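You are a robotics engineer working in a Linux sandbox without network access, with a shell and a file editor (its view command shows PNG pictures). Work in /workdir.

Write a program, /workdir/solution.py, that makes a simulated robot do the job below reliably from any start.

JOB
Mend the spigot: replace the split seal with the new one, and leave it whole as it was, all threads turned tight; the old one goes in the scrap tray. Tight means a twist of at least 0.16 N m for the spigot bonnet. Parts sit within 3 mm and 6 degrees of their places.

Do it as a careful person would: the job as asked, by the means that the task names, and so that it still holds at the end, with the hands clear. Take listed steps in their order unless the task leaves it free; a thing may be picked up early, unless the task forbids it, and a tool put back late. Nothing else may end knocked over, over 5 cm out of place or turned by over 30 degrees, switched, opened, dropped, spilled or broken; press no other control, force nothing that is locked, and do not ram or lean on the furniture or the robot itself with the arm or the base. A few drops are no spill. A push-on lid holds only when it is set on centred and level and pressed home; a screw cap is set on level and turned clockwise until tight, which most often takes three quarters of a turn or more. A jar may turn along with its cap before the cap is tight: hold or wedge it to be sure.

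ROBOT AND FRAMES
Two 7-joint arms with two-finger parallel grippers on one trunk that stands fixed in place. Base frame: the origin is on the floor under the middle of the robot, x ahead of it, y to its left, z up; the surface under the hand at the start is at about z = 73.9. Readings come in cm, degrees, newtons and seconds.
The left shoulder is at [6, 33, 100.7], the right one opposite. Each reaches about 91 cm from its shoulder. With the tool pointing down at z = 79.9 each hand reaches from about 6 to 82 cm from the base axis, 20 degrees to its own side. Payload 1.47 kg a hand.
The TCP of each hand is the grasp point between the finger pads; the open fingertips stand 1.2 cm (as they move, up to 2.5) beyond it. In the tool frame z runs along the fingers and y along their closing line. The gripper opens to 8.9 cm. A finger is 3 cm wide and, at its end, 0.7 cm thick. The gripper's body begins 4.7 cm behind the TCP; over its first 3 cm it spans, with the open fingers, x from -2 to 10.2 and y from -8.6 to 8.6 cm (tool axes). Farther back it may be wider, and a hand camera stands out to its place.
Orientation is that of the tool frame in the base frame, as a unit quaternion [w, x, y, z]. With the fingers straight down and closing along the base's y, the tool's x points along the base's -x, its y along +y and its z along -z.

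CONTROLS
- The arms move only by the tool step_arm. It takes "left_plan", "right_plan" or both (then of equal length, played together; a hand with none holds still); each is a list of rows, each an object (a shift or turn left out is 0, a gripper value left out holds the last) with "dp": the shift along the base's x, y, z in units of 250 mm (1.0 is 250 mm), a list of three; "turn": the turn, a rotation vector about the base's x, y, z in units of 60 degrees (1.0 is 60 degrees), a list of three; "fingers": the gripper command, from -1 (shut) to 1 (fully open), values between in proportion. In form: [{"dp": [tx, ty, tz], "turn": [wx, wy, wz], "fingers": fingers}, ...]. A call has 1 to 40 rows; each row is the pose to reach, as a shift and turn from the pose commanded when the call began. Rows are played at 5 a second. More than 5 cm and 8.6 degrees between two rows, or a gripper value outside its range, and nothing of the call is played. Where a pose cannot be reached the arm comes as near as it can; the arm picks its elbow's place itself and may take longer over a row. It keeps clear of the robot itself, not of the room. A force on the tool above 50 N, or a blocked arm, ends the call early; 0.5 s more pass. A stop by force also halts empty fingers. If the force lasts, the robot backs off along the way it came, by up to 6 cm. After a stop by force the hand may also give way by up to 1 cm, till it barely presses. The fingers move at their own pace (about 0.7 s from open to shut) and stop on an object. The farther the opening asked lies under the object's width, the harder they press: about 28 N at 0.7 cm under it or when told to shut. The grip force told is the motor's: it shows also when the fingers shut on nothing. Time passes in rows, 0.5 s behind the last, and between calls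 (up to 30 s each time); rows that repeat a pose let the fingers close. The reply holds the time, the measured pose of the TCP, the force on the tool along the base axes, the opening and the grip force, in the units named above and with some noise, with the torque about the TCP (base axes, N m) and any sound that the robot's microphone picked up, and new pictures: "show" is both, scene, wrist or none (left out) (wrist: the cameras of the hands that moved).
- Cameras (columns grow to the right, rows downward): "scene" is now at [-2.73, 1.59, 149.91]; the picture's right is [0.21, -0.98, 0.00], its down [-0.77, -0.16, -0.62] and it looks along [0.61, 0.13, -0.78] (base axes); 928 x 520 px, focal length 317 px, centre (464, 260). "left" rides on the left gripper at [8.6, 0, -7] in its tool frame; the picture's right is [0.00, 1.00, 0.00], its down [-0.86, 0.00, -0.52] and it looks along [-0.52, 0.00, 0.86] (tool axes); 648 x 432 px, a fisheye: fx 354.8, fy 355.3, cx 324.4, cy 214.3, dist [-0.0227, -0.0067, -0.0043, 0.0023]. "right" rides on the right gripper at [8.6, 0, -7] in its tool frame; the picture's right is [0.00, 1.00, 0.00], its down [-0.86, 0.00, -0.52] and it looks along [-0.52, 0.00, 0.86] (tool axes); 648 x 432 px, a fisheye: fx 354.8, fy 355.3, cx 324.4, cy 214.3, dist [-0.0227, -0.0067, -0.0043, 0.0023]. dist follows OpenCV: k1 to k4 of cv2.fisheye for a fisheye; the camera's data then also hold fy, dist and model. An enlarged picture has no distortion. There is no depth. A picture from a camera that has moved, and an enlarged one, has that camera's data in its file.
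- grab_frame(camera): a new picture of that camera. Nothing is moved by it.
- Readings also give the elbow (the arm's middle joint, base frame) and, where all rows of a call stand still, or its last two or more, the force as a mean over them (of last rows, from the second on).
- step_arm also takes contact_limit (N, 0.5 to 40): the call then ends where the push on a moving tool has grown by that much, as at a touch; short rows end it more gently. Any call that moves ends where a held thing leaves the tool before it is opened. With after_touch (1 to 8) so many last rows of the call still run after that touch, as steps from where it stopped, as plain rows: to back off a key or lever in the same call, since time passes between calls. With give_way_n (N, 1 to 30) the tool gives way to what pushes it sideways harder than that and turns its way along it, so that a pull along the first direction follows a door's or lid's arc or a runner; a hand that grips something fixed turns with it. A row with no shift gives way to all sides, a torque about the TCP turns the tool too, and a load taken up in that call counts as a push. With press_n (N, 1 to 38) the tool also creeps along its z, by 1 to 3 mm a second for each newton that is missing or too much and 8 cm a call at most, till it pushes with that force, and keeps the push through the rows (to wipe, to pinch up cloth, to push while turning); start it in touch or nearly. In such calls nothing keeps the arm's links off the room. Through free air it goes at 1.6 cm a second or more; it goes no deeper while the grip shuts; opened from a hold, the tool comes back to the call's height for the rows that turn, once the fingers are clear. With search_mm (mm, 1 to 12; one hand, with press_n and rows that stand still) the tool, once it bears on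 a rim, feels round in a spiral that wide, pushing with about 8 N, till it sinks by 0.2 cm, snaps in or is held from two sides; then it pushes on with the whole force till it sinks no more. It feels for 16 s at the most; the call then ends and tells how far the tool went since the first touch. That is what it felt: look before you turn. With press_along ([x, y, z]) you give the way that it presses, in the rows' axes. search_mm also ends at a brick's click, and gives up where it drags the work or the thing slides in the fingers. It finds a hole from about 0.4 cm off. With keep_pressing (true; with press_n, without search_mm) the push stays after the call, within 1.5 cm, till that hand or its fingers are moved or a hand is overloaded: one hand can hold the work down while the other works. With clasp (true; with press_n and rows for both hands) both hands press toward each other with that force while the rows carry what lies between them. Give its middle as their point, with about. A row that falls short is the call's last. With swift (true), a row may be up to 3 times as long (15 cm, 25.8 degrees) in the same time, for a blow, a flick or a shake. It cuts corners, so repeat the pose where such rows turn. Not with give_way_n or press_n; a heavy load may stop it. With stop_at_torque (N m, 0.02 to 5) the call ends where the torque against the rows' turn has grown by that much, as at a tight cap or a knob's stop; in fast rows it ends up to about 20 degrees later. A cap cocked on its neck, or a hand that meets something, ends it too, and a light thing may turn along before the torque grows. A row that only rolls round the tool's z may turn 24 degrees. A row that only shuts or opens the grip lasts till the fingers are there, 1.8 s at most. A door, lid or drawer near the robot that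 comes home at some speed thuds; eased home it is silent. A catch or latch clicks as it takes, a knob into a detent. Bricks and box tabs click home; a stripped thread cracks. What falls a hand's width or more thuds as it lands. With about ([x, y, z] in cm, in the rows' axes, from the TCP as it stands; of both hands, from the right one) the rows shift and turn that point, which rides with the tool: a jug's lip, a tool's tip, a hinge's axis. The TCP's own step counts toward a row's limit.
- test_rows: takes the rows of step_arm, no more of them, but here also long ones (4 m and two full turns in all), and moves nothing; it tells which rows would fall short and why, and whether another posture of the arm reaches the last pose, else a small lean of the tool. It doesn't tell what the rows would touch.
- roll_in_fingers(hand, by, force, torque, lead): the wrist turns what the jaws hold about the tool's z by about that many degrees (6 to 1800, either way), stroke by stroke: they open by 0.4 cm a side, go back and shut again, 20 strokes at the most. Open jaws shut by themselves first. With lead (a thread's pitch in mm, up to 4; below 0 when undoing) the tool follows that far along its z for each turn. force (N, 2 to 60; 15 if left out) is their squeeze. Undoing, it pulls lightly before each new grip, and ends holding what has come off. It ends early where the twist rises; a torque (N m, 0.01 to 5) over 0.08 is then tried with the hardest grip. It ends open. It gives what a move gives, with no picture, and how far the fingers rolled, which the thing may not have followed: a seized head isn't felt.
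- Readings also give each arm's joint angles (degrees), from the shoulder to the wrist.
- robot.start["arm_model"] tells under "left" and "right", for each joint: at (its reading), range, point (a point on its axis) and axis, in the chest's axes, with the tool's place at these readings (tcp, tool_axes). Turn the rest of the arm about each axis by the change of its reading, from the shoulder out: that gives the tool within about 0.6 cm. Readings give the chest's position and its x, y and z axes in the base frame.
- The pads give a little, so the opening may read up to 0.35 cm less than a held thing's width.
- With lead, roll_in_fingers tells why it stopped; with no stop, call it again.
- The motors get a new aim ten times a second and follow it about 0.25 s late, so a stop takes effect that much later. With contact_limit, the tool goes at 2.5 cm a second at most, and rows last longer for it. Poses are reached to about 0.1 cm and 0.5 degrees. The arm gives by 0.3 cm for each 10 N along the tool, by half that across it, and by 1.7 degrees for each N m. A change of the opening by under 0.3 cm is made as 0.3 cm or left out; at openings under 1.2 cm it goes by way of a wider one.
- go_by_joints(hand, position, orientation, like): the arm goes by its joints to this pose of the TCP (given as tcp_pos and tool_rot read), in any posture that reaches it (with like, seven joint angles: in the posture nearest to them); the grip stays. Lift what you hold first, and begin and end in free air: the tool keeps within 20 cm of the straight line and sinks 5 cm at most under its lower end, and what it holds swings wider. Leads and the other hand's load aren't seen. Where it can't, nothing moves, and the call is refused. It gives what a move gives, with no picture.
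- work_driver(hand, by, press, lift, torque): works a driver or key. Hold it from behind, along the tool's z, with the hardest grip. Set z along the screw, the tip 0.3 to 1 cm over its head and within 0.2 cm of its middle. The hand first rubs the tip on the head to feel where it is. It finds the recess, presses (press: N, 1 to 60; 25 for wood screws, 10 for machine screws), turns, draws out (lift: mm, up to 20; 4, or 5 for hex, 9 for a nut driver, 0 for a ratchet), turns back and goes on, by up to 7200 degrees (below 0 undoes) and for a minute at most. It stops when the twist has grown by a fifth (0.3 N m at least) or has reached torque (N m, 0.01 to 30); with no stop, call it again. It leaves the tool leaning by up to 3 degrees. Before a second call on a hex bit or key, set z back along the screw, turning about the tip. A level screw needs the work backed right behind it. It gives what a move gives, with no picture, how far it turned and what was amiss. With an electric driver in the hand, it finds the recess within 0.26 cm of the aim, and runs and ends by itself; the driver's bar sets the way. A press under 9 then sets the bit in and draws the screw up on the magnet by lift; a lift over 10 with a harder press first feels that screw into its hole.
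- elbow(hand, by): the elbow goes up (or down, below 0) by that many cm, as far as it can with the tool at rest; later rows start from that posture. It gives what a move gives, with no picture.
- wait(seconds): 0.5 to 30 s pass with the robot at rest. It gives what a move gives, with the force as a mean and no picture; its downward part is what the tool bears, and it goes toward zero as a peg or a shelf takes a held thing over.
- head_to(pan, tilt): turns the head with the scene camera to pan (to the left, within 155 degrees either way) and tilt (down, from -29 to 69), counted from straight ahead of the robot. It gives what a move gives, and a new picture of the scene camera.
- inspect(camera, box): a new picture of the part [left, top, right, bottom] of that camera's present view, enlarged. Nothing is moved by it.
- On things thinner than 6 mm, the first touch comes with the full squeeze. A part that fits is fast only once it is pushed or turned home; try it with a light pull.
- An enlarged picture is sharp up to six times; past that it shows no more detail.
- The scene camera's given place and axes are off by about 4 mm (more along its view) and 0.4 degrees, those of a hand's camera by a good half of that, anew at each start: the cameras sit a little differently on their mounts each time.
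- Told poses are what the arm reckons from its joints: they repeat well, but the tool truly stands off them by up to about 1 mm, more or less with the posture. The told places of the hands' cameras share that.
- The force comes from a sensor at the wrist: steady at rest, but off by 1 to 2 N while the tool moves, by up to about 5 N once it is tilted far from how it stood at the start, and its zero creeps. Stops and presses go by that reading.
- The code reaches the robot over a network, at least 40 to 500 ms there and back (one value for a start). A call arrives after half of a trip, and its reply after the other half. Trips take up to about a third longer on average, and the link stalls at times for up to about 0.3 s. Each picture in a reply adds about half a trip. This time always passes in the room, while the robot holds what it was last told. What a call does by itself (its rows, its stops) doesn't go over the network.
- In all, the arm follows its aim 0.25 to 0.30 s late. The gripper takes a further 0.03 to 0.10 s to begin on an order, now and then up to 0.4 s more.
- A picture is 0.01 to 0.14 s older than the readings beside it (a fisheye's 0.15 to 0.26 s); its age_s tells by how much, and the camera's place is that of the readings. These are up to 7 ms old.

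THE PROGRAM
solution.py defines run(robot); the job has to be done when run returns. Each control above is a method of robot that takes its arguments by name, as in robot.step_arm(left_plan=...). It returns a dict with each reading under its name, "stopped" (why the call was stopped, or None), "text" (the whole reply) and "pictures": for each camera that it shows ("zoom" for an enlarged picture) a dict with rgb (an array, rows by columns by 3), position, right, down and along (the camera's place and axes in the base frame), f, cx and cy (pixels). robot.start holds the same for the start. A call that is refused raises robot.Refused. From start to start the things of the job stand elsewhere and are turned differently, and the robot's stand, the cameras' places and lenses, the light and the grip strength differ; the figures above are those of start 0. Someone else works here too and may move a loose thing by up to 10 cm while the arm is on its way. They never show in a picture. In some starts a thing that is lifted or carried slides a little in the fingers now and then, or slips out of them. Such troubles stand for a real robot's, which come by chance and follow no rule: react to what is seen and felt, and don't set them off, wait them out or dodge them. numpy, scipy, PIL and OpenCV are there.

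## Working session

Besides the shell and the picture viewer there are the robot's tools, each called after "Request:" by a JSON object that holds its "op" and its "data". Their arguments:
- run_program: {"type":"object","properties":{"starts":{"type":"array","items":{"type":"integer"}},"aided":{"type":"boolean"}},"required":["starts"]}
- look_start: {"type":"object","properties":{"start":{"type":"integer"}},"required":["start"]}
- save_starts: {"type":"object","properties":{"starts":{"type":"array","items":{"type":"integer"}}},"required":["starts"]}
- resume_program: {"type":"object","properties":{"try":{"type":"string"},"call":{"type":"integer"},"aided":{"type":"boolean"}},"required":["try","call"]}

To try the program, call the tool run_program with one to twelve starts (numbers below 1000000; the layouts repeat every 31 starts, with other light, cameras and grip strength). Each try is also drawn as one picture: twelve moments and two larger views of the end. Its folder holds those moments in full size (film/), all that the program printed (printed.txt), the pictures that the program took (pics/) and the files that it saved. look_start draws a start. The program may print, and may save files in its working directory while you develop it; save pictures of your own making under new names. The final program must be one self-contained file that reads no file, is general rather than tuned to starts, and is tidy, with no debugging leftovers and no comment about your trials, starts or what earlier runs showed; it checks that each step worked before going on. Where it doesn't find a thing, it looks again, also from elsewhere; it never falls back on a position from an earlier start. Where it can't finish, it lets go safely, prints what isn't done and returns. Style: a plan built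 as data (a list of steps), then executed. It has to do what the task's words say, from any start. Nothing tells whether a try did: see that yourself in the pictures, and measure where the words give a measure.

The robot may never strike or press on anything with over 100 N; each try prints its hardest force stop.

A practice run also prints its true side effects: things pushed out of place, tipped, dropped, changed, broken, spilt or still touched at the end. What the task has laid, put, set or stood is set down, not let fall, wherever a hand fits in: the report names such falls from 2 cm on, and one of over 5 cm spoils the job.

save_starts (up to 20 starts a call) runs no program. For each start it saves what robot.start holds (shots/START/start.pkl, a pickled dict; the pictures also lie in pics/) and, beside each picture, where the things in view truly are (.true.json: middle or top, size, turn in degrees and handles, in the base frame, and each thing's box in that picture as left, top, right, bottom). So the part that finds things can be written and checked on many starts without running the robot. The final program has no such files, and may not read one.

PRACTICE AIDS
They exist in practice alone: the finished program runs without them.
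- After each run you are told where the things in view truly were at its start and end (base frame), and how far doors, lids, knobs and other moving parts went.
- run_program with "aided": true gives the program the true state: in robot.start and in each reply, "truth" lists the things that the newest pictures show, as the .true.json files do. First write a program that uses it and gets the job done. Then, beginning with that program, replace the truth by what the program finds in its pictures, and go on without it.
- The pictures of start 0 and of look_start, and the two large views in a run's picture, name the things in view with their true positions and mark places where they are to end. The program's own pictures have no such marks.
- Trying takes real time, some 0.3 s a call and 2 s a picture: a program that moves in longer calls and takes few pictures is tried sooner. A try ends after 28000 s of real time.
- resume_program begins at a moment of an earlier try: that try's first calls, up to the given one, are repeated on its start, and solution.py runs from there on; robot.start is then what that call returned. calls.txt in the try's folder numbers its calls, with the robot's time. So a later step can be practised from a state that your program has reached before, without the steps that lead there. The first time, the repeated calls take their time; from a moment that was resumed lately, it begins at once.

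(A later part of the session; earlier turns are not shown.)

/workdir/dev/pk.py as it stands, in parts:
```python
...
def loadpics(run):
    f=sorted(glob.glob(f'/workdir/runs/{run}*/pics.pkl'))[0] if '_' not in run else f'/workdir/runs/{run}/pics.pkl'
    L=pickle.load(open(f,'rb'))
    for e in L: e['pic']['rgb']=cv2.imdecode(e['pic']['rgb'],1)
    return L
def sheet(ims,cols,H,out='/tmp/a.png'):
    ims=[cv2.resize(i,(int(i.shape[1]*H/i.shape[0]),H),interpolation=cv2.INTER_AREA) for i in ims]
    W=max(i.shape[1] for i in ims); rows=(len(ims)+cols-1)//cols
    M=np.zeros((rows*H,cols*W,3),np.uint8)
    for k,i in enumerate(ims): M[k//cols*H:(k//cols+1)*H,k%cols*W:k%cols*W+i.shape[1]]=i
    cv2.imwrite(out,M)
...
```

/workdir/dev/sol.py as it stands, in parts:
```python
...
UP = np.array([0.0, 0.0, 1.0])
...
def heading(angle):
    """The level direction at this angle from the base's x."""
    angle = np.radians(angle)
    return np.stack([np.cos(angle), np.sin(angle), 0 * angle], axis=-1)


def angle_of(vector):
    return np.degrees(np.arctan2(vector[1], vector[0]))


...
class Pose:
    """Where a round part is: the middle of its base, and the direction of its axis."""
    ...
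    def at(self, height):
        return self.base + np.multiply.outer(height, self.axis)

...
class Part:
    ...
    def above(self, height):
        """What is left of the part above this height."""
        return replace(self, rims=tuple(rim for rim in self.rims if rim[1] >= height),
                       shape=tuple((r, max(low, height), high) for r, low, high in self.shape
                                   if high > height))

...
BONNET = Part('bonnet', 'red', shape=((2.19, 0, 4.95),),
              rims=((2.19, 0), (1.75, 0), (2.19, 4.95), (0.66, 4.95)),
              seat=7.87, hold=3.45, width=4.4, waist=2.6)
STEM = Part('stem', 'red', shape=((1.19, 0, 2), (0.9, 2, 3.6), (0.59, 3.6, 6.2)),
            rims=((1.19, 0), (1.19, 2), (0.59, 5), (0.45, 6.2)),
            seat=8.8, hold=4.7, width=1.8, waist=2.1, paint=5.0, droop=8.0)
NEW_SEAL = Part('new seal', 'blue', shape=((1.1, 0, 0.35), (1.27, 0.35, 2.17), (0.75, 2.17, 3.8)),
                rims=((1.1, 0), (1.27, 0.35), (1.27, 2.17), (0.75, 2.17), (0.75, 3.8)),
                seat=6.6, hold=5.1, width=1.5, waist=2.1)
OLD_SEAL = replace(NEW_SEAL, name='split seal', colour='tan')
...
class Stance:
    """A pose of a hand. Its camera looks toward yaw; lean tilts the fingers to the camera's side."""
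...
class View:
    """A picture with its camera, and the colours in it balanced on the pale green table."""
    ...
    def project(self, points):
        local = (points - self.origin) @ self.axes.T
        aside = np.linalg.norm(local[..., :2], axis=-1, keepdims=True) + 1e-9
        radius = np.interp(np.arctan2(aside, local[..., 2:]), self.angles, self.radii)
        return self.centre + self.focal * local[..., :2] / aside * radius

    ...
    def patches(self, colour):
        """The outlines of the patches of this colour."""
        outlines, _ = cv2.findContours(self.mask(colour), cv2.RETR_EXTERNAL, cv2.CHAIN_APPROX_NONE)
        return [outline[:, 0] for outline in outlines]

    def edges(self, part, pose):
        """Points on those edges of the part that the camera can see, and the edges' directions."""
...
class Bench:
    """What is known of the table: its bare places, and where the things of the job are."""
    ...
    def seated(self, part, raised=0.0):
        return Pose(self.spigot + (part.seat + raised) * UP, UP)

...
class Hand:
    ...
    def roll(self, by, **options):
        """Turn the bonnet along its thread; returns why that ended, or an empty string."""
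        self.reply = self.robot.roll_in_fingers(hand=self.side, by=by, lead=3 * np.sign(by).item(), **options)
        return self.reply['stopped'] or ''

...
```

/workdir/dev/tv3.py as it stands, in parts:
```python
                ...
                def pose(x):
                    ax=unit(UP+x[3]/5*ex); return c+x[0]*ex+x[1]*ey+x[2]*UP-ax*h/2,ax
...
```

```bash
cd /workdir && cut -c1-200 runs/015_start5/log.txt | sed -e 's/ j=\[[^]]*\]//' -e 's/step l //' | head -330
```

```text
> survey
  #1 look scene
> measure
  #2 step r t=4 p=[47.95, -45.09, 105.99] y=309 l=0 F=[0.0, 0.0, 0.1] T=0.00 o=8.88  
  #3 t=7 p=[55.7, 2.72, 94.93] y=14 l=-0 F=[-0.2, 0.3, -0.3] T=0.00 o=8.88  
  #4 look left
  #5 t=9 p=[60.32, 0.09, 93.03] y=14 l=0 F=[-0.5, 0.3, 0.2] T=0.00 o=8.88  
  #6 look left
  #7 t=13 p=[60.2, 0.11, 93.01] y=104 l=0 F=[0.0, 0.0, -0.3] T=0.01 o=8.88  
  #8 look left
  #9 t=17 p=[60.28, 0.13, 93.04] y=194 l=-0 F=[0.0, 0.2, 0.1] T=0.01 o=8.88  
  #10 look left
  #11 t=21 p=[60.27, 0.12, 92.96] y=284 l=-0 F=[0.2, 0.2, -0.4] T=-0.01 o=8.88  
  #12 look left
  #13 t=26 p=[60.22, 0.06, 88.78] y=134 l=-0 F=[-0.4, 0.0, 0.3] T=0.00 o=8.88  
  #14 t=28 p=[60.18, 0.07, 87.56] y=90 l=-0 F=[-0.4, 0.2, -0.3] T=0.00 o=8.88  
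  #15 t=30 p=[60.26, 0.08, 87.43] y=90 l=0 F=[-0.4, 0.0, -0.2] T=-0.01 o=8.88  
  #16 look left
> unscrew
  > grip_fitted bonnet
    > gauge bonnet
      #17 t=32 p=[60.25, 0.08, 87.44] y=90 l=0 F=[-0.4, 0.2, -0.3] T=-0.01 o=6.99  
      #18 t=33 p=[60.03, 0.06, 90.36] y=90 l=0 F=[-0.2, 0.2, 0.0] T=-0.01 o=6.99  
      #19 look left
      = on_spigot bonnet (P([60.    0.03 81.84] [0. 0. 1.]), 0.81) err [ 0.    0.03 -0.09] tilt 0 (0.1s)
    = gauge  (P([60.    0.03 81.84] [0. 0. 1.]), 0.03) err [ 0.    0.03 -0.09] tilt 0 
    > close_on left bonnet P([60.    0.03 81.84] [0. 0. 1.]) C(0.0 left S([60.    0.03 85.29] y90 l0) w4.4)
      #20 t=37 p=[60.02, 0.03, 85.24] y=90 l=-0 F=[-0.2, 0.2, 0.1] T=-0.01 o=6.99 {'contact_limit': 6} 
      #21 look left
      #22 t=39 p=[60.02, 0.02, 85.28] y=90 l=-0 F=[-0.1, 0.3, 0.0] T=0.00 o=4.40  
  > back_off_thread left
    #23 roll l t=101 p=[59.98, -0.0, 86.0] y=331 l=-0 F=[-0.2, 0.3, -0.3] T=-0.01 o=6.47 {'by': -1800, 'lead': -3, 'force': 30} {'fingers rolled': -781.0, 'strokes': 6
    #24 roll l t=133 p=[60.02, -0.04, 86.89] y=321 l=-0 F=[0.0, -0.1, -0.5] T=-0.01 o=4.40 {'by': -1800, 'lead': -3, 'force': 30} {'stopped': 'it has come off its thre
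    > pull_off left
      #25 t=134 p=[60.01, -0.03, 86.88] y=321 l=-0 F=[-0.2, 0.0, -0.7] T=-0.01 o=4.40  
      #26 t=136 p=[59.99, -0.03, 87.32] y=321 l=-0 F=[-0.2, 0.4, -0.6] T=0.01 o=4.40  
      #27 t=137 p=[60.0, -0.02, 87.74] y=321 l=-0 F=[-0.2, 0.2, -0.2] T=0.00 o=4.40  
      #28 t=140 p=[60.03, -0.03, 94.42] y=321 l=-0 F=[-0.5, 0.0, -0.5] T=0.00 o=4.40  
> set_aside bonnet
  > set_down left .
    = choose_spot bonnet C(2.3 left S([52.   16.   77.45] y90 l-0) w4.4)  (0.2s)
    #29 t=145 p=[54.88, 10.32, 94.21] y=172 l=-0 F=[-0.4, 0.1, -0.3] T=0.00 o=4.40  
    #30 t=148 p=[52.04, 16.03, 93.99] y=90 l=0 F=[-0.5, 0.3, -0.3] T=0.00 o=4.40  
    #31 t=150 p=[52.01, 15.97, 86.03] y=90 l=0 F=[-0.3, 0.6, -0.8] T=0.02 o=4.40  
    #32 look left
    = choose_spot bonnet C(2.3 left S([52.   16.   77.45] y90 l-0) w4.4)  (0.2s)
    #33 t=155 p=[51.97, 15.97, 78.65] y=90 l=0 F=[-0.6, 0.0, -0.4] T=0.01 o=4.40 {'contact_limit': 4} 
    #34 t=157 p=[51.97, 15.97, 77.57] y=90 l=0 F=[-0.6, 0.3, 0.2] T=0.00 o=4.40 {'contact_limit': 3} {'stopped': 'stopped in row 9 (left hand): the force on the 
    #35 t=159 p=[51.97, 15.97, 77.57] y=90 l=0 F=[-0.4, 0.0, 0.0] T=0.00 o=6.59  
    #36 t=161 p=[52.03, 16.07, 86.05] y=90 l=-0 F=[-0.3, -0.3, -0.4] T=0.00 o=6.59  
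  = set_down  True  
  > locate bonnet
    = choose_grip bonnet C(0.0 left S([51.97 15.97 77.57] y90 l0) w4.4)  (0.0s)
    #37 t=163 p=[52.03, 16.06, 86.03] y=90 l=-0 F=[-0.6, -0.1, -0.1] T=0.00 o=6.99  
    #38 t=164 p=[51.9, 15.93, 86.0] y=90 l=-0 F=[-0.2, -0.2, -0.3] T=0.01 o=6.99  
    #39 t=165 p=[52.06, 15.96, 85.91] y=90 l=0 F=[-0.4, 0.3, -0.1] T=0.00 o=6.99  
    #40 t=166 p=[51.89, 15.96, 86.05] y=90 l=-0 F=[-0.4, 0.1, -0.6] T=0.00 o=6.99  
    #41 look left
    = recognise bonnet P([51.96 15.96 74.  ] [0. 0. 1.]) err [-0.04  0.06 -0.03] tilt 0 (0.0s)
  = locate  P([51.96 15.96 74.  ] [0. 0. 1.]) err [-0.04  0.06 -0.03] tilt 0 
> draw_out stem
  > grip_fitted stem
    > gauge stem
      #42 t=168 p=[51.9, 15.96, 86.05] y=90 l=-0 F=[-0.4, 0.2, -0.7] T=-0.01 o=4.48  
      #43 t=170 p=[51.88, 16.01, 94.09] y=90 l=0 F=[-0.1, -0.3, -0.4] T=0.00 o=4.48  
      #44 t=172 p=[59.99, -0.03, 93.97] y=90 l=0 F=[-0.2, 0.1, -0.7] T=0.00 o=4.48  
      #45 t=174 p=[60.05, 0.04, 92.59] y=90 l=0 F=[-0.5, 0.1, -0.7] T=-0.01 o=4.48  
      #46 t=175 p=[60.06, 0.05, 92.46] y=90 l=0 F=[-0.4, 0.0, -0.6] T=-0.01 o=4.48  
      #47 look left
      = on_spigot stem (P([60.    0.03 82.81] [0. 0. 1.]), 0.81) err [0.   0.03 0.01] tilt 0 (0.1s)
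    = gauge  (P([60.    0.03 82.81] [0. 0. 1.]), 0.01) err [0.   0.03 0.01] tilt 0 
    > close_on left stem P([60.    0.03 82.81] [0. 0. 1.]) C(0.0 left S([60.    0.03 87.51] y90 l0) w1.8)
      #48 t=178 p=[59.96, 0.05, 87.48] y=90 l=0 F=[-0.1, 0.0, -0.1] T=-0.01 o=4.48 {'contact_limit': 6} 
      #49 look left
      #50 t=181 p=[59.96, 0.05, 87.51] y=90 l=0 F=[0.1, -0.1, 0.0] T=-0.01 o=1.81  
  > pull_off left
    #51 t=182 p=[59.96, 0.05, 87.51] y=90 l=0 F=[-0.1, -0.3, -0.1] T=-0.01 o=1.81  
    #52 t=183 p=[59.96, 0.07, 87.9] y=90 l=0 F=[-0.4, -0.1, -0.2] T=-0.01 o=1.81  
    #53 t=185 p=[59.94, 0.06, 88.29] y=90 l=0 F=[-0.3, -0.2, 0.0] T=-0.02 o=1.81  
    #54 t=187 p=[59.95, 0.01, 91.15] y=90 l=0 F=[0.0, 0.0, -0.6] T=-0.01 o=1.81  
> set_aside stem
  > set_down left .
    = choose_spot stem C(2.8 left S([62.   22.02 78.7 ] y90 l0) w1.8)  (0.2s)
    #55 t=190 p=[62.03, 22.02, 90.96] y=90 l=-0 F=[-0.4, -0.3, -0.2] T=-0.01 o=1.81  
    #56 t=191 p=[61.96, 22.06, 85.95] y=90 l=-0 F=[-0.4, 0.2, -0.4] T=-0.01 o=1.81  
    #57 look left
    = choose_spot stem C(2.8 left S([62.   22.02 78.7 ] y90 l0) w1.8)  (0.2s)
    #58 t=195 p=[62.03, 22.01, 79.97] y=90 l=0 F=[-0.6, -0.4, -0.5] T=-0.01 o=1.81 {'contact_limit': 4} 
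    #59 t=198 p=[62.08, 22.01, 78.69] y=90 l=0 F=[-0.9, -0.2, -0.4] T=-0.02 o=1.81 {'contact_limit': 3} {'stopped': 'stopped in row 9 (left hand): the force on t
    #60 t=199 p=[62.08, 22.01, 78.69] y=90 l=0 F=[-0.8, -0.3, -0.7] T=-0.02 o=3.96  
    #61 t=201 p=[61.97, 21.96, 86.02] y=90 l=0 F=[-0.3, 0.0, -0.3] T=-0.01 o=3.96  
  = set_down  True  
  > locate stem
    = choose_grip stem C(0.0 left S([62.08 21.97 78.69] y90 l0) w1.8)  (0.0s)
    #62 t=203 p=[61.97, 21.96, 86.0] y=90 l=0 F=[-0.3, 0.0, -0.5] T=-0.01 o=4.48  
    #63 t=204 p=[62.07, 21.98, 86.0] y=90 l=0 F=[-0.2, -0.3, -0.4] T=-0.01 o=4.48  
    #64 look left
    = recognise stem P([62.06 21.99 74.  ] [0. 0. 1.]) err [0.06 0.09 0.  ] tilt 0 (0.0s)
  = locate  P([62.06 21.99 74.  ] [0. 0. 1.]) err [0.06 0.09 0.  ] tilt 0 
> draw_out split seal
  > grip_fitted split seal
    > gauge split seal
      #65 t=206 p=[62.07, 22.01, 89.03] y=90 l=0 F=[0.0, -0.2, -0.1] T=-0.01 o=4.48  
      #66 t=208 p=[59.95, -0.02, 88.99] y=90 l=0 F=[-0.3, 0.4, -0.5] T=-0.01 o=4.48  
      #67 t=209 p=[60.0, 0.05, 87.88] y=90 l=0 F=[-0.3, -0.1, -0.8] T=-0.02 o=4.48  
      #68 look left
      = on_spigot split seal (P([60.    0.03 80.53] [0. 0. 1.]), 0.56) err [ 0.    0.03 -0.07] tilt 0 (0.1s)
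    = gauge  (P([60.    0.03 80.53] [0. 0. 1.]), 0.07) err [ 0.    0.03 -0.07] tilt 0 
    > close_on left split seal P([60.    0.03 80.53] [0. 0. 1.]) C(0.0 left S([60.    0.03 85.63] y90 l0) w1.5)
      #69 t=212 p=[60.03, 0.03, 85.63] y=90 l=0 F=[-0.4, 0.0, -0.3] T=-0.01 o=4.48 {'contact_limit': 6} 
      #70 look left
      #71 t=214 p=[60.05, 0.02, 85.66] y=90 l=0 F=[0.5, -0.5, -0.4] T=0.00 o=1.52  
  > pull_off left
    #72 t=216 p=[60.04, 0.02, 85.66] y=90 l=0 F=[0.3, -0.4, -0.3] T=-0.01 o=1.52  
    #73 t=217 p=[60.04, 0.02, 85.66] y=90 l=0 F=[2.6, -1.9, -6.4] T=-0.02 o=1.52  
    #74 t=218 p=[59.97, 0.04, 85.75] y=90 l=-0 F=[1.5, -1.6, -9.5] T=-0.01 o=1.52  
    #75 t=220 p=[60.06, 0.06, 86.93] y=90 l=0 F=[-1.6, 0.6, -7.5] T=-0.03 o=1.52  
    #76 t=221 p=[60.13, -0.01, 87.56] y=90 l=0 F=[0.8, 0.1, -2.4] T=-0.03 o=1.52  
    #77 t=222 p=[60.09, 0.06, 87.91] y=90 l=0 F=[-0.3, -0.1, -0.6] T=-0.01 o=1.52  
    #78 t=224 p=[60.04, 0.01, 89.88] y=90 l=0 F=[-0.3, -0.3, -0.6] T=-0.01 o=1.52  
> scrap split seal
  > set_down left .
    = choose_tray_stance split seal C(0.1 left S([43.77 -1.14 79.58] y105 l-0) w1.5)  (0.1s)
    #79 t=227 p=[43.76, -1.11, 90.08] y=105 l=-0 F=[-0.6, -0.2, -0.5] T=-0.02 o=1.52  
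    #80 t=228 p=[43.72, -1.16, 86.11] y=105 l=-0 F=[-0.1, 0.0, -0.5] T=-0.02 o=1.52  
    #81 t=229 p=[43.84, -1.2, 86.1] y=105 l=-0 F=[-0.4, 0.0, -0.9] T=-0.02 o=1.52  
    #82 t=230 p=[43.71, -1.07, 86.08] y=105 l=0 F=[-0.8, 0.0, -0.4] T=-0.02 o=1.52  
    #83 t=232 p=[43.79, -1.19, 86.09] y=105 l=-0 F=[-0.6, -0.1, -0.7] T=-0.01 o=1.52  
    #84 look left
    = choose_tray_stance split seal C(0.0 left S([44.12 -0.88 79.58] y105 l-0) w1.5)  (0.1s)
    #85 t=233 p=[44.12, -0.85, 86.08] y=105 l=-0 F=[-0.6, 0.1, -0.7] T=-0.01 o=1.52  
    #86 t=236 p=[44.11, -0.94, 80.74] y=105 l=-0 F=[-0.8, 0.2, 0.1] T=-0.02 o=1.52 {'contact_limit': 4} 
    #87 t=239 p=[44.17, -0.88, 79.46] y=105 l=-0 F=[-0.3, 0.2, 0.1] T=-0.01 o=1.52 {'contact_limit': 3} {'stopped': 'stopped in row 9 (left hand): the force on t
    #88 t=241 p=[44.17, -0.88, 79.46] y=105 l=-0 F=[-0.4, -0.2, -0.2] T=-0.01 o=3.74  
    #89 t=242 p=[44.1, -0.87, 86.1] y=105 l=0 F=[-0.8, 0.0, -0.4] T=-0.01 o=3.74  
  = set_down  True  
  > locate split seal
    = choose_grip split seal C(0.1 left S([44.16 -0.86 79.43] y105 l0) w1.5)  (0.0s)
    #90 t=244 p=[44.1, -0.88, 86.09] y=105 l=0 F=[-0.7, 0.0, -0.3] T=0.00 o=4.51  
    #91 t=245 p=[44.13, -0.86, 85.96] y=105 l=-0 F=[-0.6, -0.4, -0.4] T=0.00 o=4.51  
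    #92 look left
    = recognise split seal P([44.17 -0.89 74.45] [0. 0. 1.]) err [0.07 0.01 0.05] tilt 0 (0.0s)
  = locate  P([44.17 -0.89 74.45] [0. 0. 1.]) err [0.07 0.01 0.05] tilt 0 
> fit_seal new seal
  > lower_on new seal 9.05 8.45
    > fetch new seal
      > pick new seal
        > locate new seal
          = choose_grip new seal C(0.0 left S([62.71 10.85 79.1 ] y90 l0) w1.5)  (0.0s)
          #93 t=248 p=[62.8, 10.89, 85.97] y=90 l=0 F=[-0.4, -0.3, -0.7] T=-0.02 o=4.51  
          #94 t=249 p=[62.64, 10.86, 86.11] y=90 l=0 F=[-0.1, -0.5, -0.1] T=-0.02 o=4.51  
          #95 t=251 p=[62.65, 10.87, 85.96] y=90 l=0 F=[-0.2, 0.0, -0.1] T=-0.02 o=4.51  
          #96 look left
          = on_spigot new seal (None, 0)  (0.1s)
          = recognise new seal P([62.7  10.66 74.  ] [0. 0. 1.]) err [-0.    0.06  0.  ] tilt 0 (0.1s)
        = locate  P([62.7  10.66 74.  ] [0. 0. 1.]) err [-0.    0.06  0.  ] tilt 0 
        = choose_grip new seal C(0.0 left S([62.7  10.66 79.1 ] y90 l0) w1.5)  (0.0s)
        #97 t=252 p=[62.79, 10.66, 85.99] y=90 l=0 F=[-0.6, 0.2, -0.1] T=-0.01 o=4.51  
        #98 t=254 p=[62.67, 10.66, 85.99] y=90 l=0 F=[-0.2, 0.2, -0.2] T=-0.01 o=4.51  
        #99 look left
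        = on_spigot new seal (None, 0)  (0.1s)
        = recognise new seal P([62.69 10.68 74.  ] [0. 0. 1.]) err [-0.01  0.08  0.  ] tilt 0 (0.1s)
        > close_on left new seal P([62.69 10.68 74.  ] [0. 0. 1.]) C(0.0 left S([62.69 10.68 79.1 ] y90 l0) w1.5)
          #100 t=258 p=[62.71, 10.58, 79.12] y=90 l=-0 F=[-0.2, 0.5, -0.3] T=-0.01 o=4.51 {'contact_limit': 6} 
          #101 look left
          #102 t=260 p=[62.72, 10.59, 79.13] y=90 l=-0 F=[0.0, 0.2, -0.5] T=-0.01 o=1.52  
        #103 look left
        = measure_load new seal (P([-0.23 -0.    5.42] [-0.03  0.   -1.  ]), 0.60) err [ 0.02  0.31 -0.29] tilt 1 (0.0s)
      = pick  left  
    = fetch  left  
    #104 t=263 p=[62.7, 10.64, 90.08] y=90 l=-0 F=[-0.3, 0.1, -0.5] T=-0.02 o=1.52  
    #105 t=265 p=[59.98, -0.06, 90.22] y=90 l=-0 F=[0.1, -0.1, -0.2] T=-0.01 o=1.52  
    #106 t=266 p=[60.0, -0.04, 90.18] y=90 l=-0 F=[0.1, -0.2, -0.5] T=-0.01 o=1.52  
    > follow_slide left
      #107 look left
      = measure_load new seal (P([-0.2   0.    5.43] [-0.04  0.   -1.  ]), 0.65) err [-0.    0.26 -0.35] tilt 1 (0.0s)
      #108 look left
      = measure_load new seal (P([-0.23  0.    5.54] [-0.06  0.   -1.  ]), 0.66) err [-0.    0.32 -0.46] tilt 1 (0.0s)
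    #109 t=268 p=[59.99, -0.05, 89.18] y=90 l=-0 F=[0.1, -0.1, -0.5] T=0.01 o=1.52  
    #110 t=270 p=[60.0, -0.05, 89.2] y=90 l=-0 F=[0.0, 0.0, -0.6] T=0.01 o=1.52  
    #111 t=272 p=[60.09, -0.09, 87.61] y=90 l=-0 F=[-0.3, -0.5, 0.1] T=0.00 o=1.52 {'contact_limit': 4} {'stopped': 'stopped in row 9 (left hand): the force on th
  = lower_on  (left, [ 0.   0.  -0.6])  
  > push_home left 85.73 [ 0.   0.  -0.6]
    #112 t=274 p=[60.07, -0.08, 87.61] y=90 l=-0 F=[-0.5, 0.7, 5.0] T=-0.01 o=1.52  
    #113 t=275 p=[60.05, -0.09, 87.1] y=90 l=-0 F=[-0.2, 0.3, 4.1] T=-0.01 o=1.52  
    #114 t=277 p=[60.06, -0.09, 87.07] y=90 l=-0 F=[-2.0, 1.4, 8.5] T=-0.02 o=1.52  
    #115 t=278 p=[60.12, -0.06, 86.74] y=90 l=-0 F=[-2.4, 2.4, 9.0] T=0.00 o=1.52  
    #116 t=279 p=[60.12, -0.05, 86.32] y=90 l=-0 F=[-0.1, 0.7, 7.6] T=-0.01 o=1.52  
    #117 t=281 p=[60.08, -0.08, 85.8] y=90 l=-0 F=[0.5, -0.2, 7.9] T=0.00 o=1.52  
    #118 t=282 p=[60.08, -0.08, 85.7] y=90 l=-0 F=[-1.6, 1.6, 12.2] T=-0.01 o=1.52  
    #119 t=284 p=[60.08, -0.08, 85.7] y=90 l=-0 F=[-4.6, 3.3, 18.0] T=-0.01 o=1.52  
    #120 t=285 p=[60.08, -0.08, 85.7] y=90 l=-0 F=[-7.8, 5.3, 23.5] T=-0.04 o=1.52  
    #121 t=286 p=[60.04, -0.06, 85.7] y=90 l=0 F=[4.4, -2.5, 7.6] T=-0.03 o=1.52  
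    #122 t=288 p=[60.03, -0.05, 85.7] y=90 l=0 F=[4.7, -2.7, 3.0] T=-0.04 o=1.52  
    #123 t=289 p=[60.04, -0.05, 85.69] y=90 l=-0 F=[3.2, -1.2, 2.9] T=-0.04 o=1.52  
    #124 t=291 p=[60.04, -0.06, 85.69] y=90 l=-0 F=[3.0, -1.8, 0.7] T=-0.03 o=1.52  
    #125 t=292 p=[60.04, -0.06, 85.69] y=90 l=-0 F=[2.7, -1.6, 0.8] T=-0.03 o=1.52  
    #126 t=293 p=[60.06, -0.07, 85.7] y=90 l=-0 F=[0.5, -0.2, 0.0] T=-0.02 o=1.52  
  #127 t=295 p=[60.06, -0.07, 85.7] y=90 l=-0 F=[0.0, 0.1, -0.1] T=-0.01 o=3.74  
  #128 t=297 p=[60.0, -0.04, 88.19] y=90 l=-0 F=[-0.4, -0.2, -0.4] T=-0.01 o=3.74  
  > gauge new seal
    #129 t=298 p=[60.01, -0.04, 88.18] y=90 l=-0 F=[-0.3, 0.1, -0.5] T=-0.01 o=4.51  
    #130 t=299 p=[60.05, 0.04, 87.87] y=90 l=-0 F=[0.0, 0.3, -0.2] T=-0.01 o=4.51  
    #131 t=301 p=[60.03, 0.02, 87.95] y=90 l=0 F=[-0.2, 0.1, -0.5] T=-0.01 o=4.51  
    #132 t=302 p=[59.91, 0.02, 87.87] y=90 l=0 F=[-0.2, -0.2, -0.3] T=-0.01 o=4.51  
    #133 look left
    = on_spigot new seal (P([60.03  0.03 80.49] [0. 0. 1.]), 0.55) err [ 0.03  0.03 -0.11] tilt 0 (0.1s)
  = gauge  (P([60.03  0.03 80.49] [0. 0. 1.]), 0.11) err [ 0.03  0.03 -0.11] tilt 0 
> fit_stem stem
  > lower_on stem 10.40 8.80
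    > fetch stem
      > pick stem
        > locate stem
          = choose_grip stem C(0.0 left S([62.06 21.99 78.7 ] y90 l0) w1.8)  (0.0s)
          #134 t=304 p=[59.98, 0.06, 89.02] y=90 l=0 F=[-0.2, -0.1, -0.4] T=0.00 o=4.51  
          #135 t=306 p=[62.05, 22.0, 88.95] y=90 l=-0 F=[-0.2, -0.2, -0.3] T=-0.01 o=4.51  
          #136 t=307 p=[61.99, 21.94, 86.05] y=90 l=0 F=[-0.3, 0.0, -0.4] T=-0.01 o=4.51  
          #137 t=308 p=[62.17, 22.05, 86.03] y=90 l=0 F=[-0.5, 0.0, -0.4] T=0.00 o=4.51  
          #138 t=310 p=[62.04, 21.94, 85.95] y=90 l=-0 F=[-0.3, 0.0, -0.6] T=-0.01 o=4.51  
          #139 t=311 p=[62.02, 22.02, 86.02] y=90 l=-0 F=[-0.3, 0.3, -0.5] T=-0.01 o=4.51  
          #140 look left
          = recognise stem P([62.06 21.96 74.  ] [0. 0. 1.]) err [0.06 0.06 0.  ] tilt 0 (0.0s)
        = locate  P([62.06 21.96 74.  ] [0. 0. 1.]) err [0.06 0.06 0.  ] tilt 0 
        = choose_grip stem C(0.0 left S([62.06 21.96 78.7 ] y90 l0) w1.8)  (0.0s)
        #141 look left
        = recognise stem P([62.06 21.97 74.  ] [0. 0. 1.]) err [0.06 0.07 0.  ] tilt 0 (0.3s)
        > close_on left stem P([62.06 21.97 74.  ] [0. 0. 1.]) C(0.0 left S([62.06 21.97 78.7 ] y90 l0) w1.8)
          #142 t=316 p=[62.07, 21.97, 78.69] y=90 l=-0 F=[-0.3, -0.1, -0.3] T=-0.01 o=4.51 {'contact_limit': 6} 
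          #143 look left
          #144 t=318 p=[62.05, 21.97, 78.71] y=90 l=-0 F=[-0.4, -0.6, -0.6] T=0.00 o=1.81  
        #145 look left
        = measure_load stem (P([-0.08 -0.    4.75] [-0.  0. -1.]), 0.59) err [ 0.05  0.16 -0.04] tilt 0 (0.0s)
      = pick  left  
    = fetch  left  
    #146 t=321 p=[62.05, 21.95, 90.73] y=90 l=-0 F=[-0.3, 0.3, -0.6] T=-0.01 o=1.81  
    #147 t=324 p=[59.93, 0.03, 91.02] y=90 l=0 F=[-0.5, -0.1, -0.5] T=0.00 o=1.81  
    #148 t=325 p=[60.08, 0.02, 91.18] y=90 l=-0 F=[-0.2, 0.4, -0.6] T=0.00 o=1.81  
    #149 t=326 p=[59.99, 0.12, 91.1] y=90 l=-0 F=[-0.3, 0.4, -0.9] T=0.00 o=1.81  
    #150 t=327 p=[60.01, 0.04, 91.07] y=90 l=0 F=[0.0, -0.3, -0.5] T=-0.01 o=1.81  
    > follow_slide left
      #151 look left
      = measure_load stem (P([-0.07 -0.    4.76] [-0. -0. -1.]), 0.71) err [ 0.01  0.11 -0.09] tilt 0 (0.0s)
      #152 look left
      = measure_load stem (P([0.01 0.   4.72] [-0.01 -0.   -1.  ]), 0.71) err [ 0.01  0.06 -0.05] tilt 0 (0.0s)
    #153 t=330 p=[60.0, 0.03, 90.14] y=90 l=-0 F=[0.1, -0.2, -0.5] T=0.00 o=1.81  
    #154 t=331 p=[59.96, 0.03, 90.11] y=90 l=-0 F=[0.1, -0.1, -0.5] T=-0.01 o=1.81  
    #155 t=332 p=[60.07, 0.03, 90.12] y=90 l=-0 F=[-0.1, 0.0, -1.0] T=-0.01 o=1.81  
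    #156 t=333 p=[60.07, 0.03, 90.13] y=90 l=-0 F=[0.0, -0.3, -0.8] T=-0.01 o=1.81  
    #157 t=337 p=[59.99, 0.03, 87.49] y=90 l=0 F=[-0.5, 0.2, -0.1] T=-0.01 o=1.81 {'contact_limit': 4} {'stopped': 'stopped in row 13 (left hand): the force on th
  = lower_on  (left, [ 0.  -0.3 -0.8])  
  #158 t=339 p=[59.99, 0.03, 87.49] y=90 l=0 F=[-0.5, -0.1, -0.2] T=-0.01 o=3.96  
  #159 t=340 p=[59.99, 0.07, 90.01] y=90 l=0 F=[0.3, 0.2, -0.4] T=-0.01 o=3.96  
  > gauge stem
    #160 t=342 p=[60.0, 0.07, 90.02] y=90 l=0 F=[0.1, 0.1, -0.7] T=-0.01 o=4.48  
    #161 t=343 p=[59.99, 0.03, 92.46] y=90 l=-0 F=[-0.1, 0.0, -0.5] T=0.00 o=4.48  
    #162 look left
    = on_spigot stem (P([59.99  0.03 82.79] [0. 0. 1.]), 0.81) err [-0.01  0.03 -0.01] tilt 0 (0.1s)
  = gauge  (P([59.99  0.03 82.79] [0. 0. 1.]), 0.02) err [-0.01  0.03 -0.01] tilt 0 
> screw_on
  > lower_on bonnet 15.00 8.85
    > fetch bonnet
      > pick bonnet
        > locate bonnet
          = choose_grip bonnet C(0.0 left S([51.96 15.96 77.45] y90 l0) w4.4)  (0.0s)
          #163 t=345 p=[59.97, 0.04, 92.53] y=90 l=-0 F=[-0.2, -0.2, -0.7] T=-0.01 o=6.96  
          #164 t=346 p=[59.95, -0.03, 93.89] y=90 l=-0 F=[-0.2, -0.3, -0.3] T=-0.01 o=6.96  
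          #165 t=349 p=[51.95, 15.97, 94.08] y=90 l=0 F=[0.0, -0.3, -0.1] T=-0.01 o=6.96  
          #166 t=350 p=[52.0, 15.98, 85.95] y=90 l=0 F=[-0.2, 0.0, -0.3] T=0.01 o=6.96  
          #167 look left
          = recognise bonnet P([51.96 15.95 74.  ] [0. 0. 1.]) err [-0.04  0.05 -0.03] tilt 0 (0.0s)
        = locate  P([51.96 15.95 74.  ] [0. 0. 1.]) err [-0.04  0.05 -0.03] tilt 0 
        = choose_grip bonnet C(0.0 left S([51.96 15.95 77.45] y90 l0) w4.4)  (0.0s)
        #168 look left
        = recognise bonnet P([51.98 15.95 74.  ] [0. 0. 1.]) err [-0.02  0.05 -0.03] tilt 0 (0.0s)
        > close_on left bonnet P([51.98 15.95 74.  ] [0. 0. 1.]) C(0.0 left S([51.98 15.95 77.45] y90 l0) w4.4)
          #169 t=356 p=[52.01, 15.9, 77.48] y=90 l=-0 F=[-0.4, -0.1, -0.3] T=0.00 o=6.96 {'contact_limit': 6} 
          #170 look left
          #171 t=358 p=[51.99, 15.91, 77.5] y=90 l=-0 F=[-0.4, 0.1, -0.5] T=-0.01 o=4.40  
        #172 look left
        = measure_load bonnet (P([-0.04 -0.    3.5 ] [-0. -0. -1.]), 0.62) err [-0.01  0.06 -0.02] tilt 0 (0.1s)
      = pick  left  
    = fetch  left  
    #173 t=361 p=[51.92, 15.95, 94.48] y=90 l=-0 F=[0.1, -0.2, -0.7] T=-0.01 o=4.40  
    #174 t=364 p=[60.04, -0.05, 94.45] y=90 l=-0 F=[0.1, 0.2, -0.7] T=-0.02 o=4.40  
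    > follow_slide left
      #175 look left
      = measure_load bonnet (P([-0.04 -0.    3.49] [-0.01 -0.   -1.  ]), 0.71) err [0.04 0.01 0.04] tilt 0 (0.0s)
      #176 look left
      = measure_load bonnet (P([-0.1 -0.   3.5] [-0. -0. -1.]), 0.72) err [ 0.04  0.06 -0.07] tilt 0 (0.1s)
    #177 t=366 p=[60.04, -0.03, 93.54] y=90 l=-0 F=[-0.2, 0.1, -1.2] T=-0.01 o=4.40  
    #178 t=367 p=[60.04, -0.03, 93.55] y=90 l=-0 F=[-0.2, 0.1, -1.0] T=-0.01 o=4.40  
    #179 t=372 p=[60.02, 0.05, 88.62] y=90 l=-0 F=[0.0, -0.1, -0.5] T=-0.01 o=4.40 {'contact_limit': 4} 
    #180 t=375 p=[59.99, 0.0, 86.3] y=90 l=-0 F=[0.3, -0.6, -0.2] T=0.00 o=4.40 {'contact_limit': 4} {'stopped': 'stopped in row 11 (left hand): the force on the t
  = lower_on  (left, [-0.2  0.1 -1. ])  
  #181 roll l t=440 p=[60.05, -0.03, 85.62] y=339 l=-1 F=[-0.1, 0.1, -0.3] T=-0.01 o=6.47 {'by': 1800, 'lead': 3, 'force': 30, 'torque': 0.3} {'fingers rolled': 1010.0
  #182 roll l t=465 p=[60.02, 0.0, 85.53] y=114 l=0 F=[0.1, 0.2, -0.6] T=0.00 o=6.55 {'by': 1800, 'lead': 3, 'force': 30, 'torque': 0.3} {'stopped': 'the twist at the w
  #183 t=467 p=[60.02, 0.0, 85.53] y=114 l=0 F=[0.4, 0.1, -0.6] T=-0.01 o=8.88  
  #184 t=469 p=[60.0, 0.01, 88.5] y=114 l=0 F=[-0.1, 0.1, -0.8] T=-0.01 o=8.88  
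  > gauge bonnet
    #185 t=470 p=[60.01, 0.01, 88.5] y=114 l=0 F=[-0.2, -0.1, -0.9] T=-0.01 o=6.99  
    #186 t=472 p=[59.98, -0.02, 92.52] y=114 l=0 F=[-0.2, -0.3, -0.9] T=-0.01 o=6.99  
    #187 t=473 p=[59.99, -0.0, 92.55] y=90 l=0 F=[0.0, -0.2, -0.6] T=-0.02 o=6.99  
    #188 t=475 p=[60.01, 0.07, 90.29] y=90 l=0 F=[0.2, -0.2, -0.8] T=-0.01 o=6.99  
    #189 look left
    = on_spigot bonnet (P([60.03  0.03 81.86] [0. 0. 1.]), 0.82) err [ 0.03  0.03 -0.07] tilt 0 (0.1s)
  = gauge  (P([60.03  0.03 81.86] [0. 0. 1.]), 0.03) err [ 0.03  0.03 -0.07] tilt 0 
> prove_tight
  > grip_fitted bonnet
    > gauge bonnet
      #190 look left
      = on_spigot bonnet (P([60.03  0.03 81.89] [0. 0. 1.]), 0.81) err [ 0.03  0.03 -0.04] tilt 0 (0.1s)
    = gauge  (P([60.03  0.03 81.89] [0. 0. 1.]), 0.03) err [ 0.03  0.03 -0.04] tilt 0 
    > close_on left bonnet P([60.    0.03 81.89] [0. 0. 1.]) C(0.0 left S([60.    0.03 85.34] y90 l0) w4.4)
      #191 t=479 p=[60.02, 0.02, 85.33] y=90 l=0 F=[0.4, -0.7, -0.1] T=0.00 o=6.99 {'contact_limit': 6} 
      #192 look left
      #193 t=481 p=[60.0, 0.01, 85.38] y=90 l=0 F=[0.1, -0.3, -0.6] T=-0.01 o=4.40  
  #194 t=482 p=[60.0, 0.01, 85.38] y=90 l=0 F=[0.1, -0.1, -0.6] T=-0.02 o=4.40  
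  #195 t=484 p=[60.0, 0.01, 85.38] y=89 l=0 F=[0.1, -0.3, -0.5] T=0.27 o=4.40  
  #196 t=485 p=[60.0, 0.01, 85.38] y=89 l=0 F=[0.1, -0.2, -0.6] T=-0.01 o=6.59  
> stand_clear
  #197 t=487 p=[60.04, 0.05, 91.4] y=89 l=0 F=[0.3, -0.1, -0.6] T=-0.01 o=6.59  
  #198 t=490 p=[47.94, 45.08, 105.93] y=136 l=0 F=[0.0, -0.1, -0.6] T=-0.02 o=6.59  
END 198 calls; spigot [60.    0.03 74.  ] pipe [1. 0. 0.] mount [-0.   -0.2   0.19  0.15 -0.02 -0.01] tray P([43.83 -1.17 74.  ] [0.98 0.18 0.  ])
spigot bonnet [60.0, 0.0, 84.4] 0
spigot stem [60.0, 0.0, 85.9] 0
new seal [60.0, 0.0, 82.5] 0
split seal [44.1, -0.9, 76.3] 0
```

```bash
cd /workdir && cat > dev/ov.py <<'E'
import sys; sys.path.insert(0,'/workdir/dev')
from sol import *; from pk import loadpics, sheet
np.set_printoptions(precision=2,suppress=True,linewidth=200)
TRUE = {'bonnet': 'spigot bonnet', 'stem': 'spigot stem', 'new seal': 'new seal', 'split seal': 'split seal'}
PARTS={p.name:p for p in (BONNET,STEM,NEW_SEAL,OLD_SEAL)}
class H:
    def __init__(s,e):
        s.mount=e.get('mount',np.zeros(6)); s.opening=e['opening']
        _,c,a=Rotation.from_quat(np.roll(e['quat'],-1)).as_matrix().T; yaw=angle_of(c)-90
        s.stance=Stance(np.array(e['pos'],float),yaw,np.degrees(np.arctan2(-a@heading(yaw),-a[2])))
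def view(e): return View(e['pic'],H(e) if e['cam']!='scene' else None)
def draw(e,v,part,pose,R=90,txt='',at=None):
    im=e['pic']['rgb'][:,:,::-1].copy(); K=3
    c=v.project(pose.at(part.length/2) if at is None else at); x0,y0=int(c[0]-R),int(c[1]-R)
    M=np.float32([[K,0,-K*x0+1],[0,K,-K*y0+1]]); big=cv2.warpAffine(im,M,(2*R*K,2*R*K),flags=cv2.INTER_CUBIC)
    for p in v.patches(part.colour): cv2.polylines(big,[((p-[x0,y0])*K+1).astype(np.int32)],True,(0,255,255),1)
    if pose is not None:
        for q in v.project(v.edges(part,pose)[0]): cv2.circle(big,tuple(((q-[x0,y0])*K+1).round().astype(int).tolist()),2,(0,255,0),-1)
    if e['cam']!='scene': big=big[::-1,::-1].copy()
    cv2.putText(big,'%d %s'%(e['n'],txt),(5,25),0,0.8,(255,0,255),2); return big
E
cat > dev/t1.py <<'E'
from ov import *
L={e['n']:e for e in loadpics('015_start5')}; b=Bench(); b.spigot=np.array([60,.03,74]); ims=[]
for n,part in ((68,OLD_SEAL),(133,NEW_SEAL),(47,STEM),(92,OLD_SEAL)):
    e=L[n]; v=view(e); pose=b.seated(part) if n!=92 else Pose(np.array([44.17,-.89,74.45]),UP)
    ims.append(draw(e,v,part.above(2.1) if n in(68,133) else part,pose,70))
sheet(ims,4,330)
E
cd dev && python t1.py && echo ok
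```

```text
ok
```

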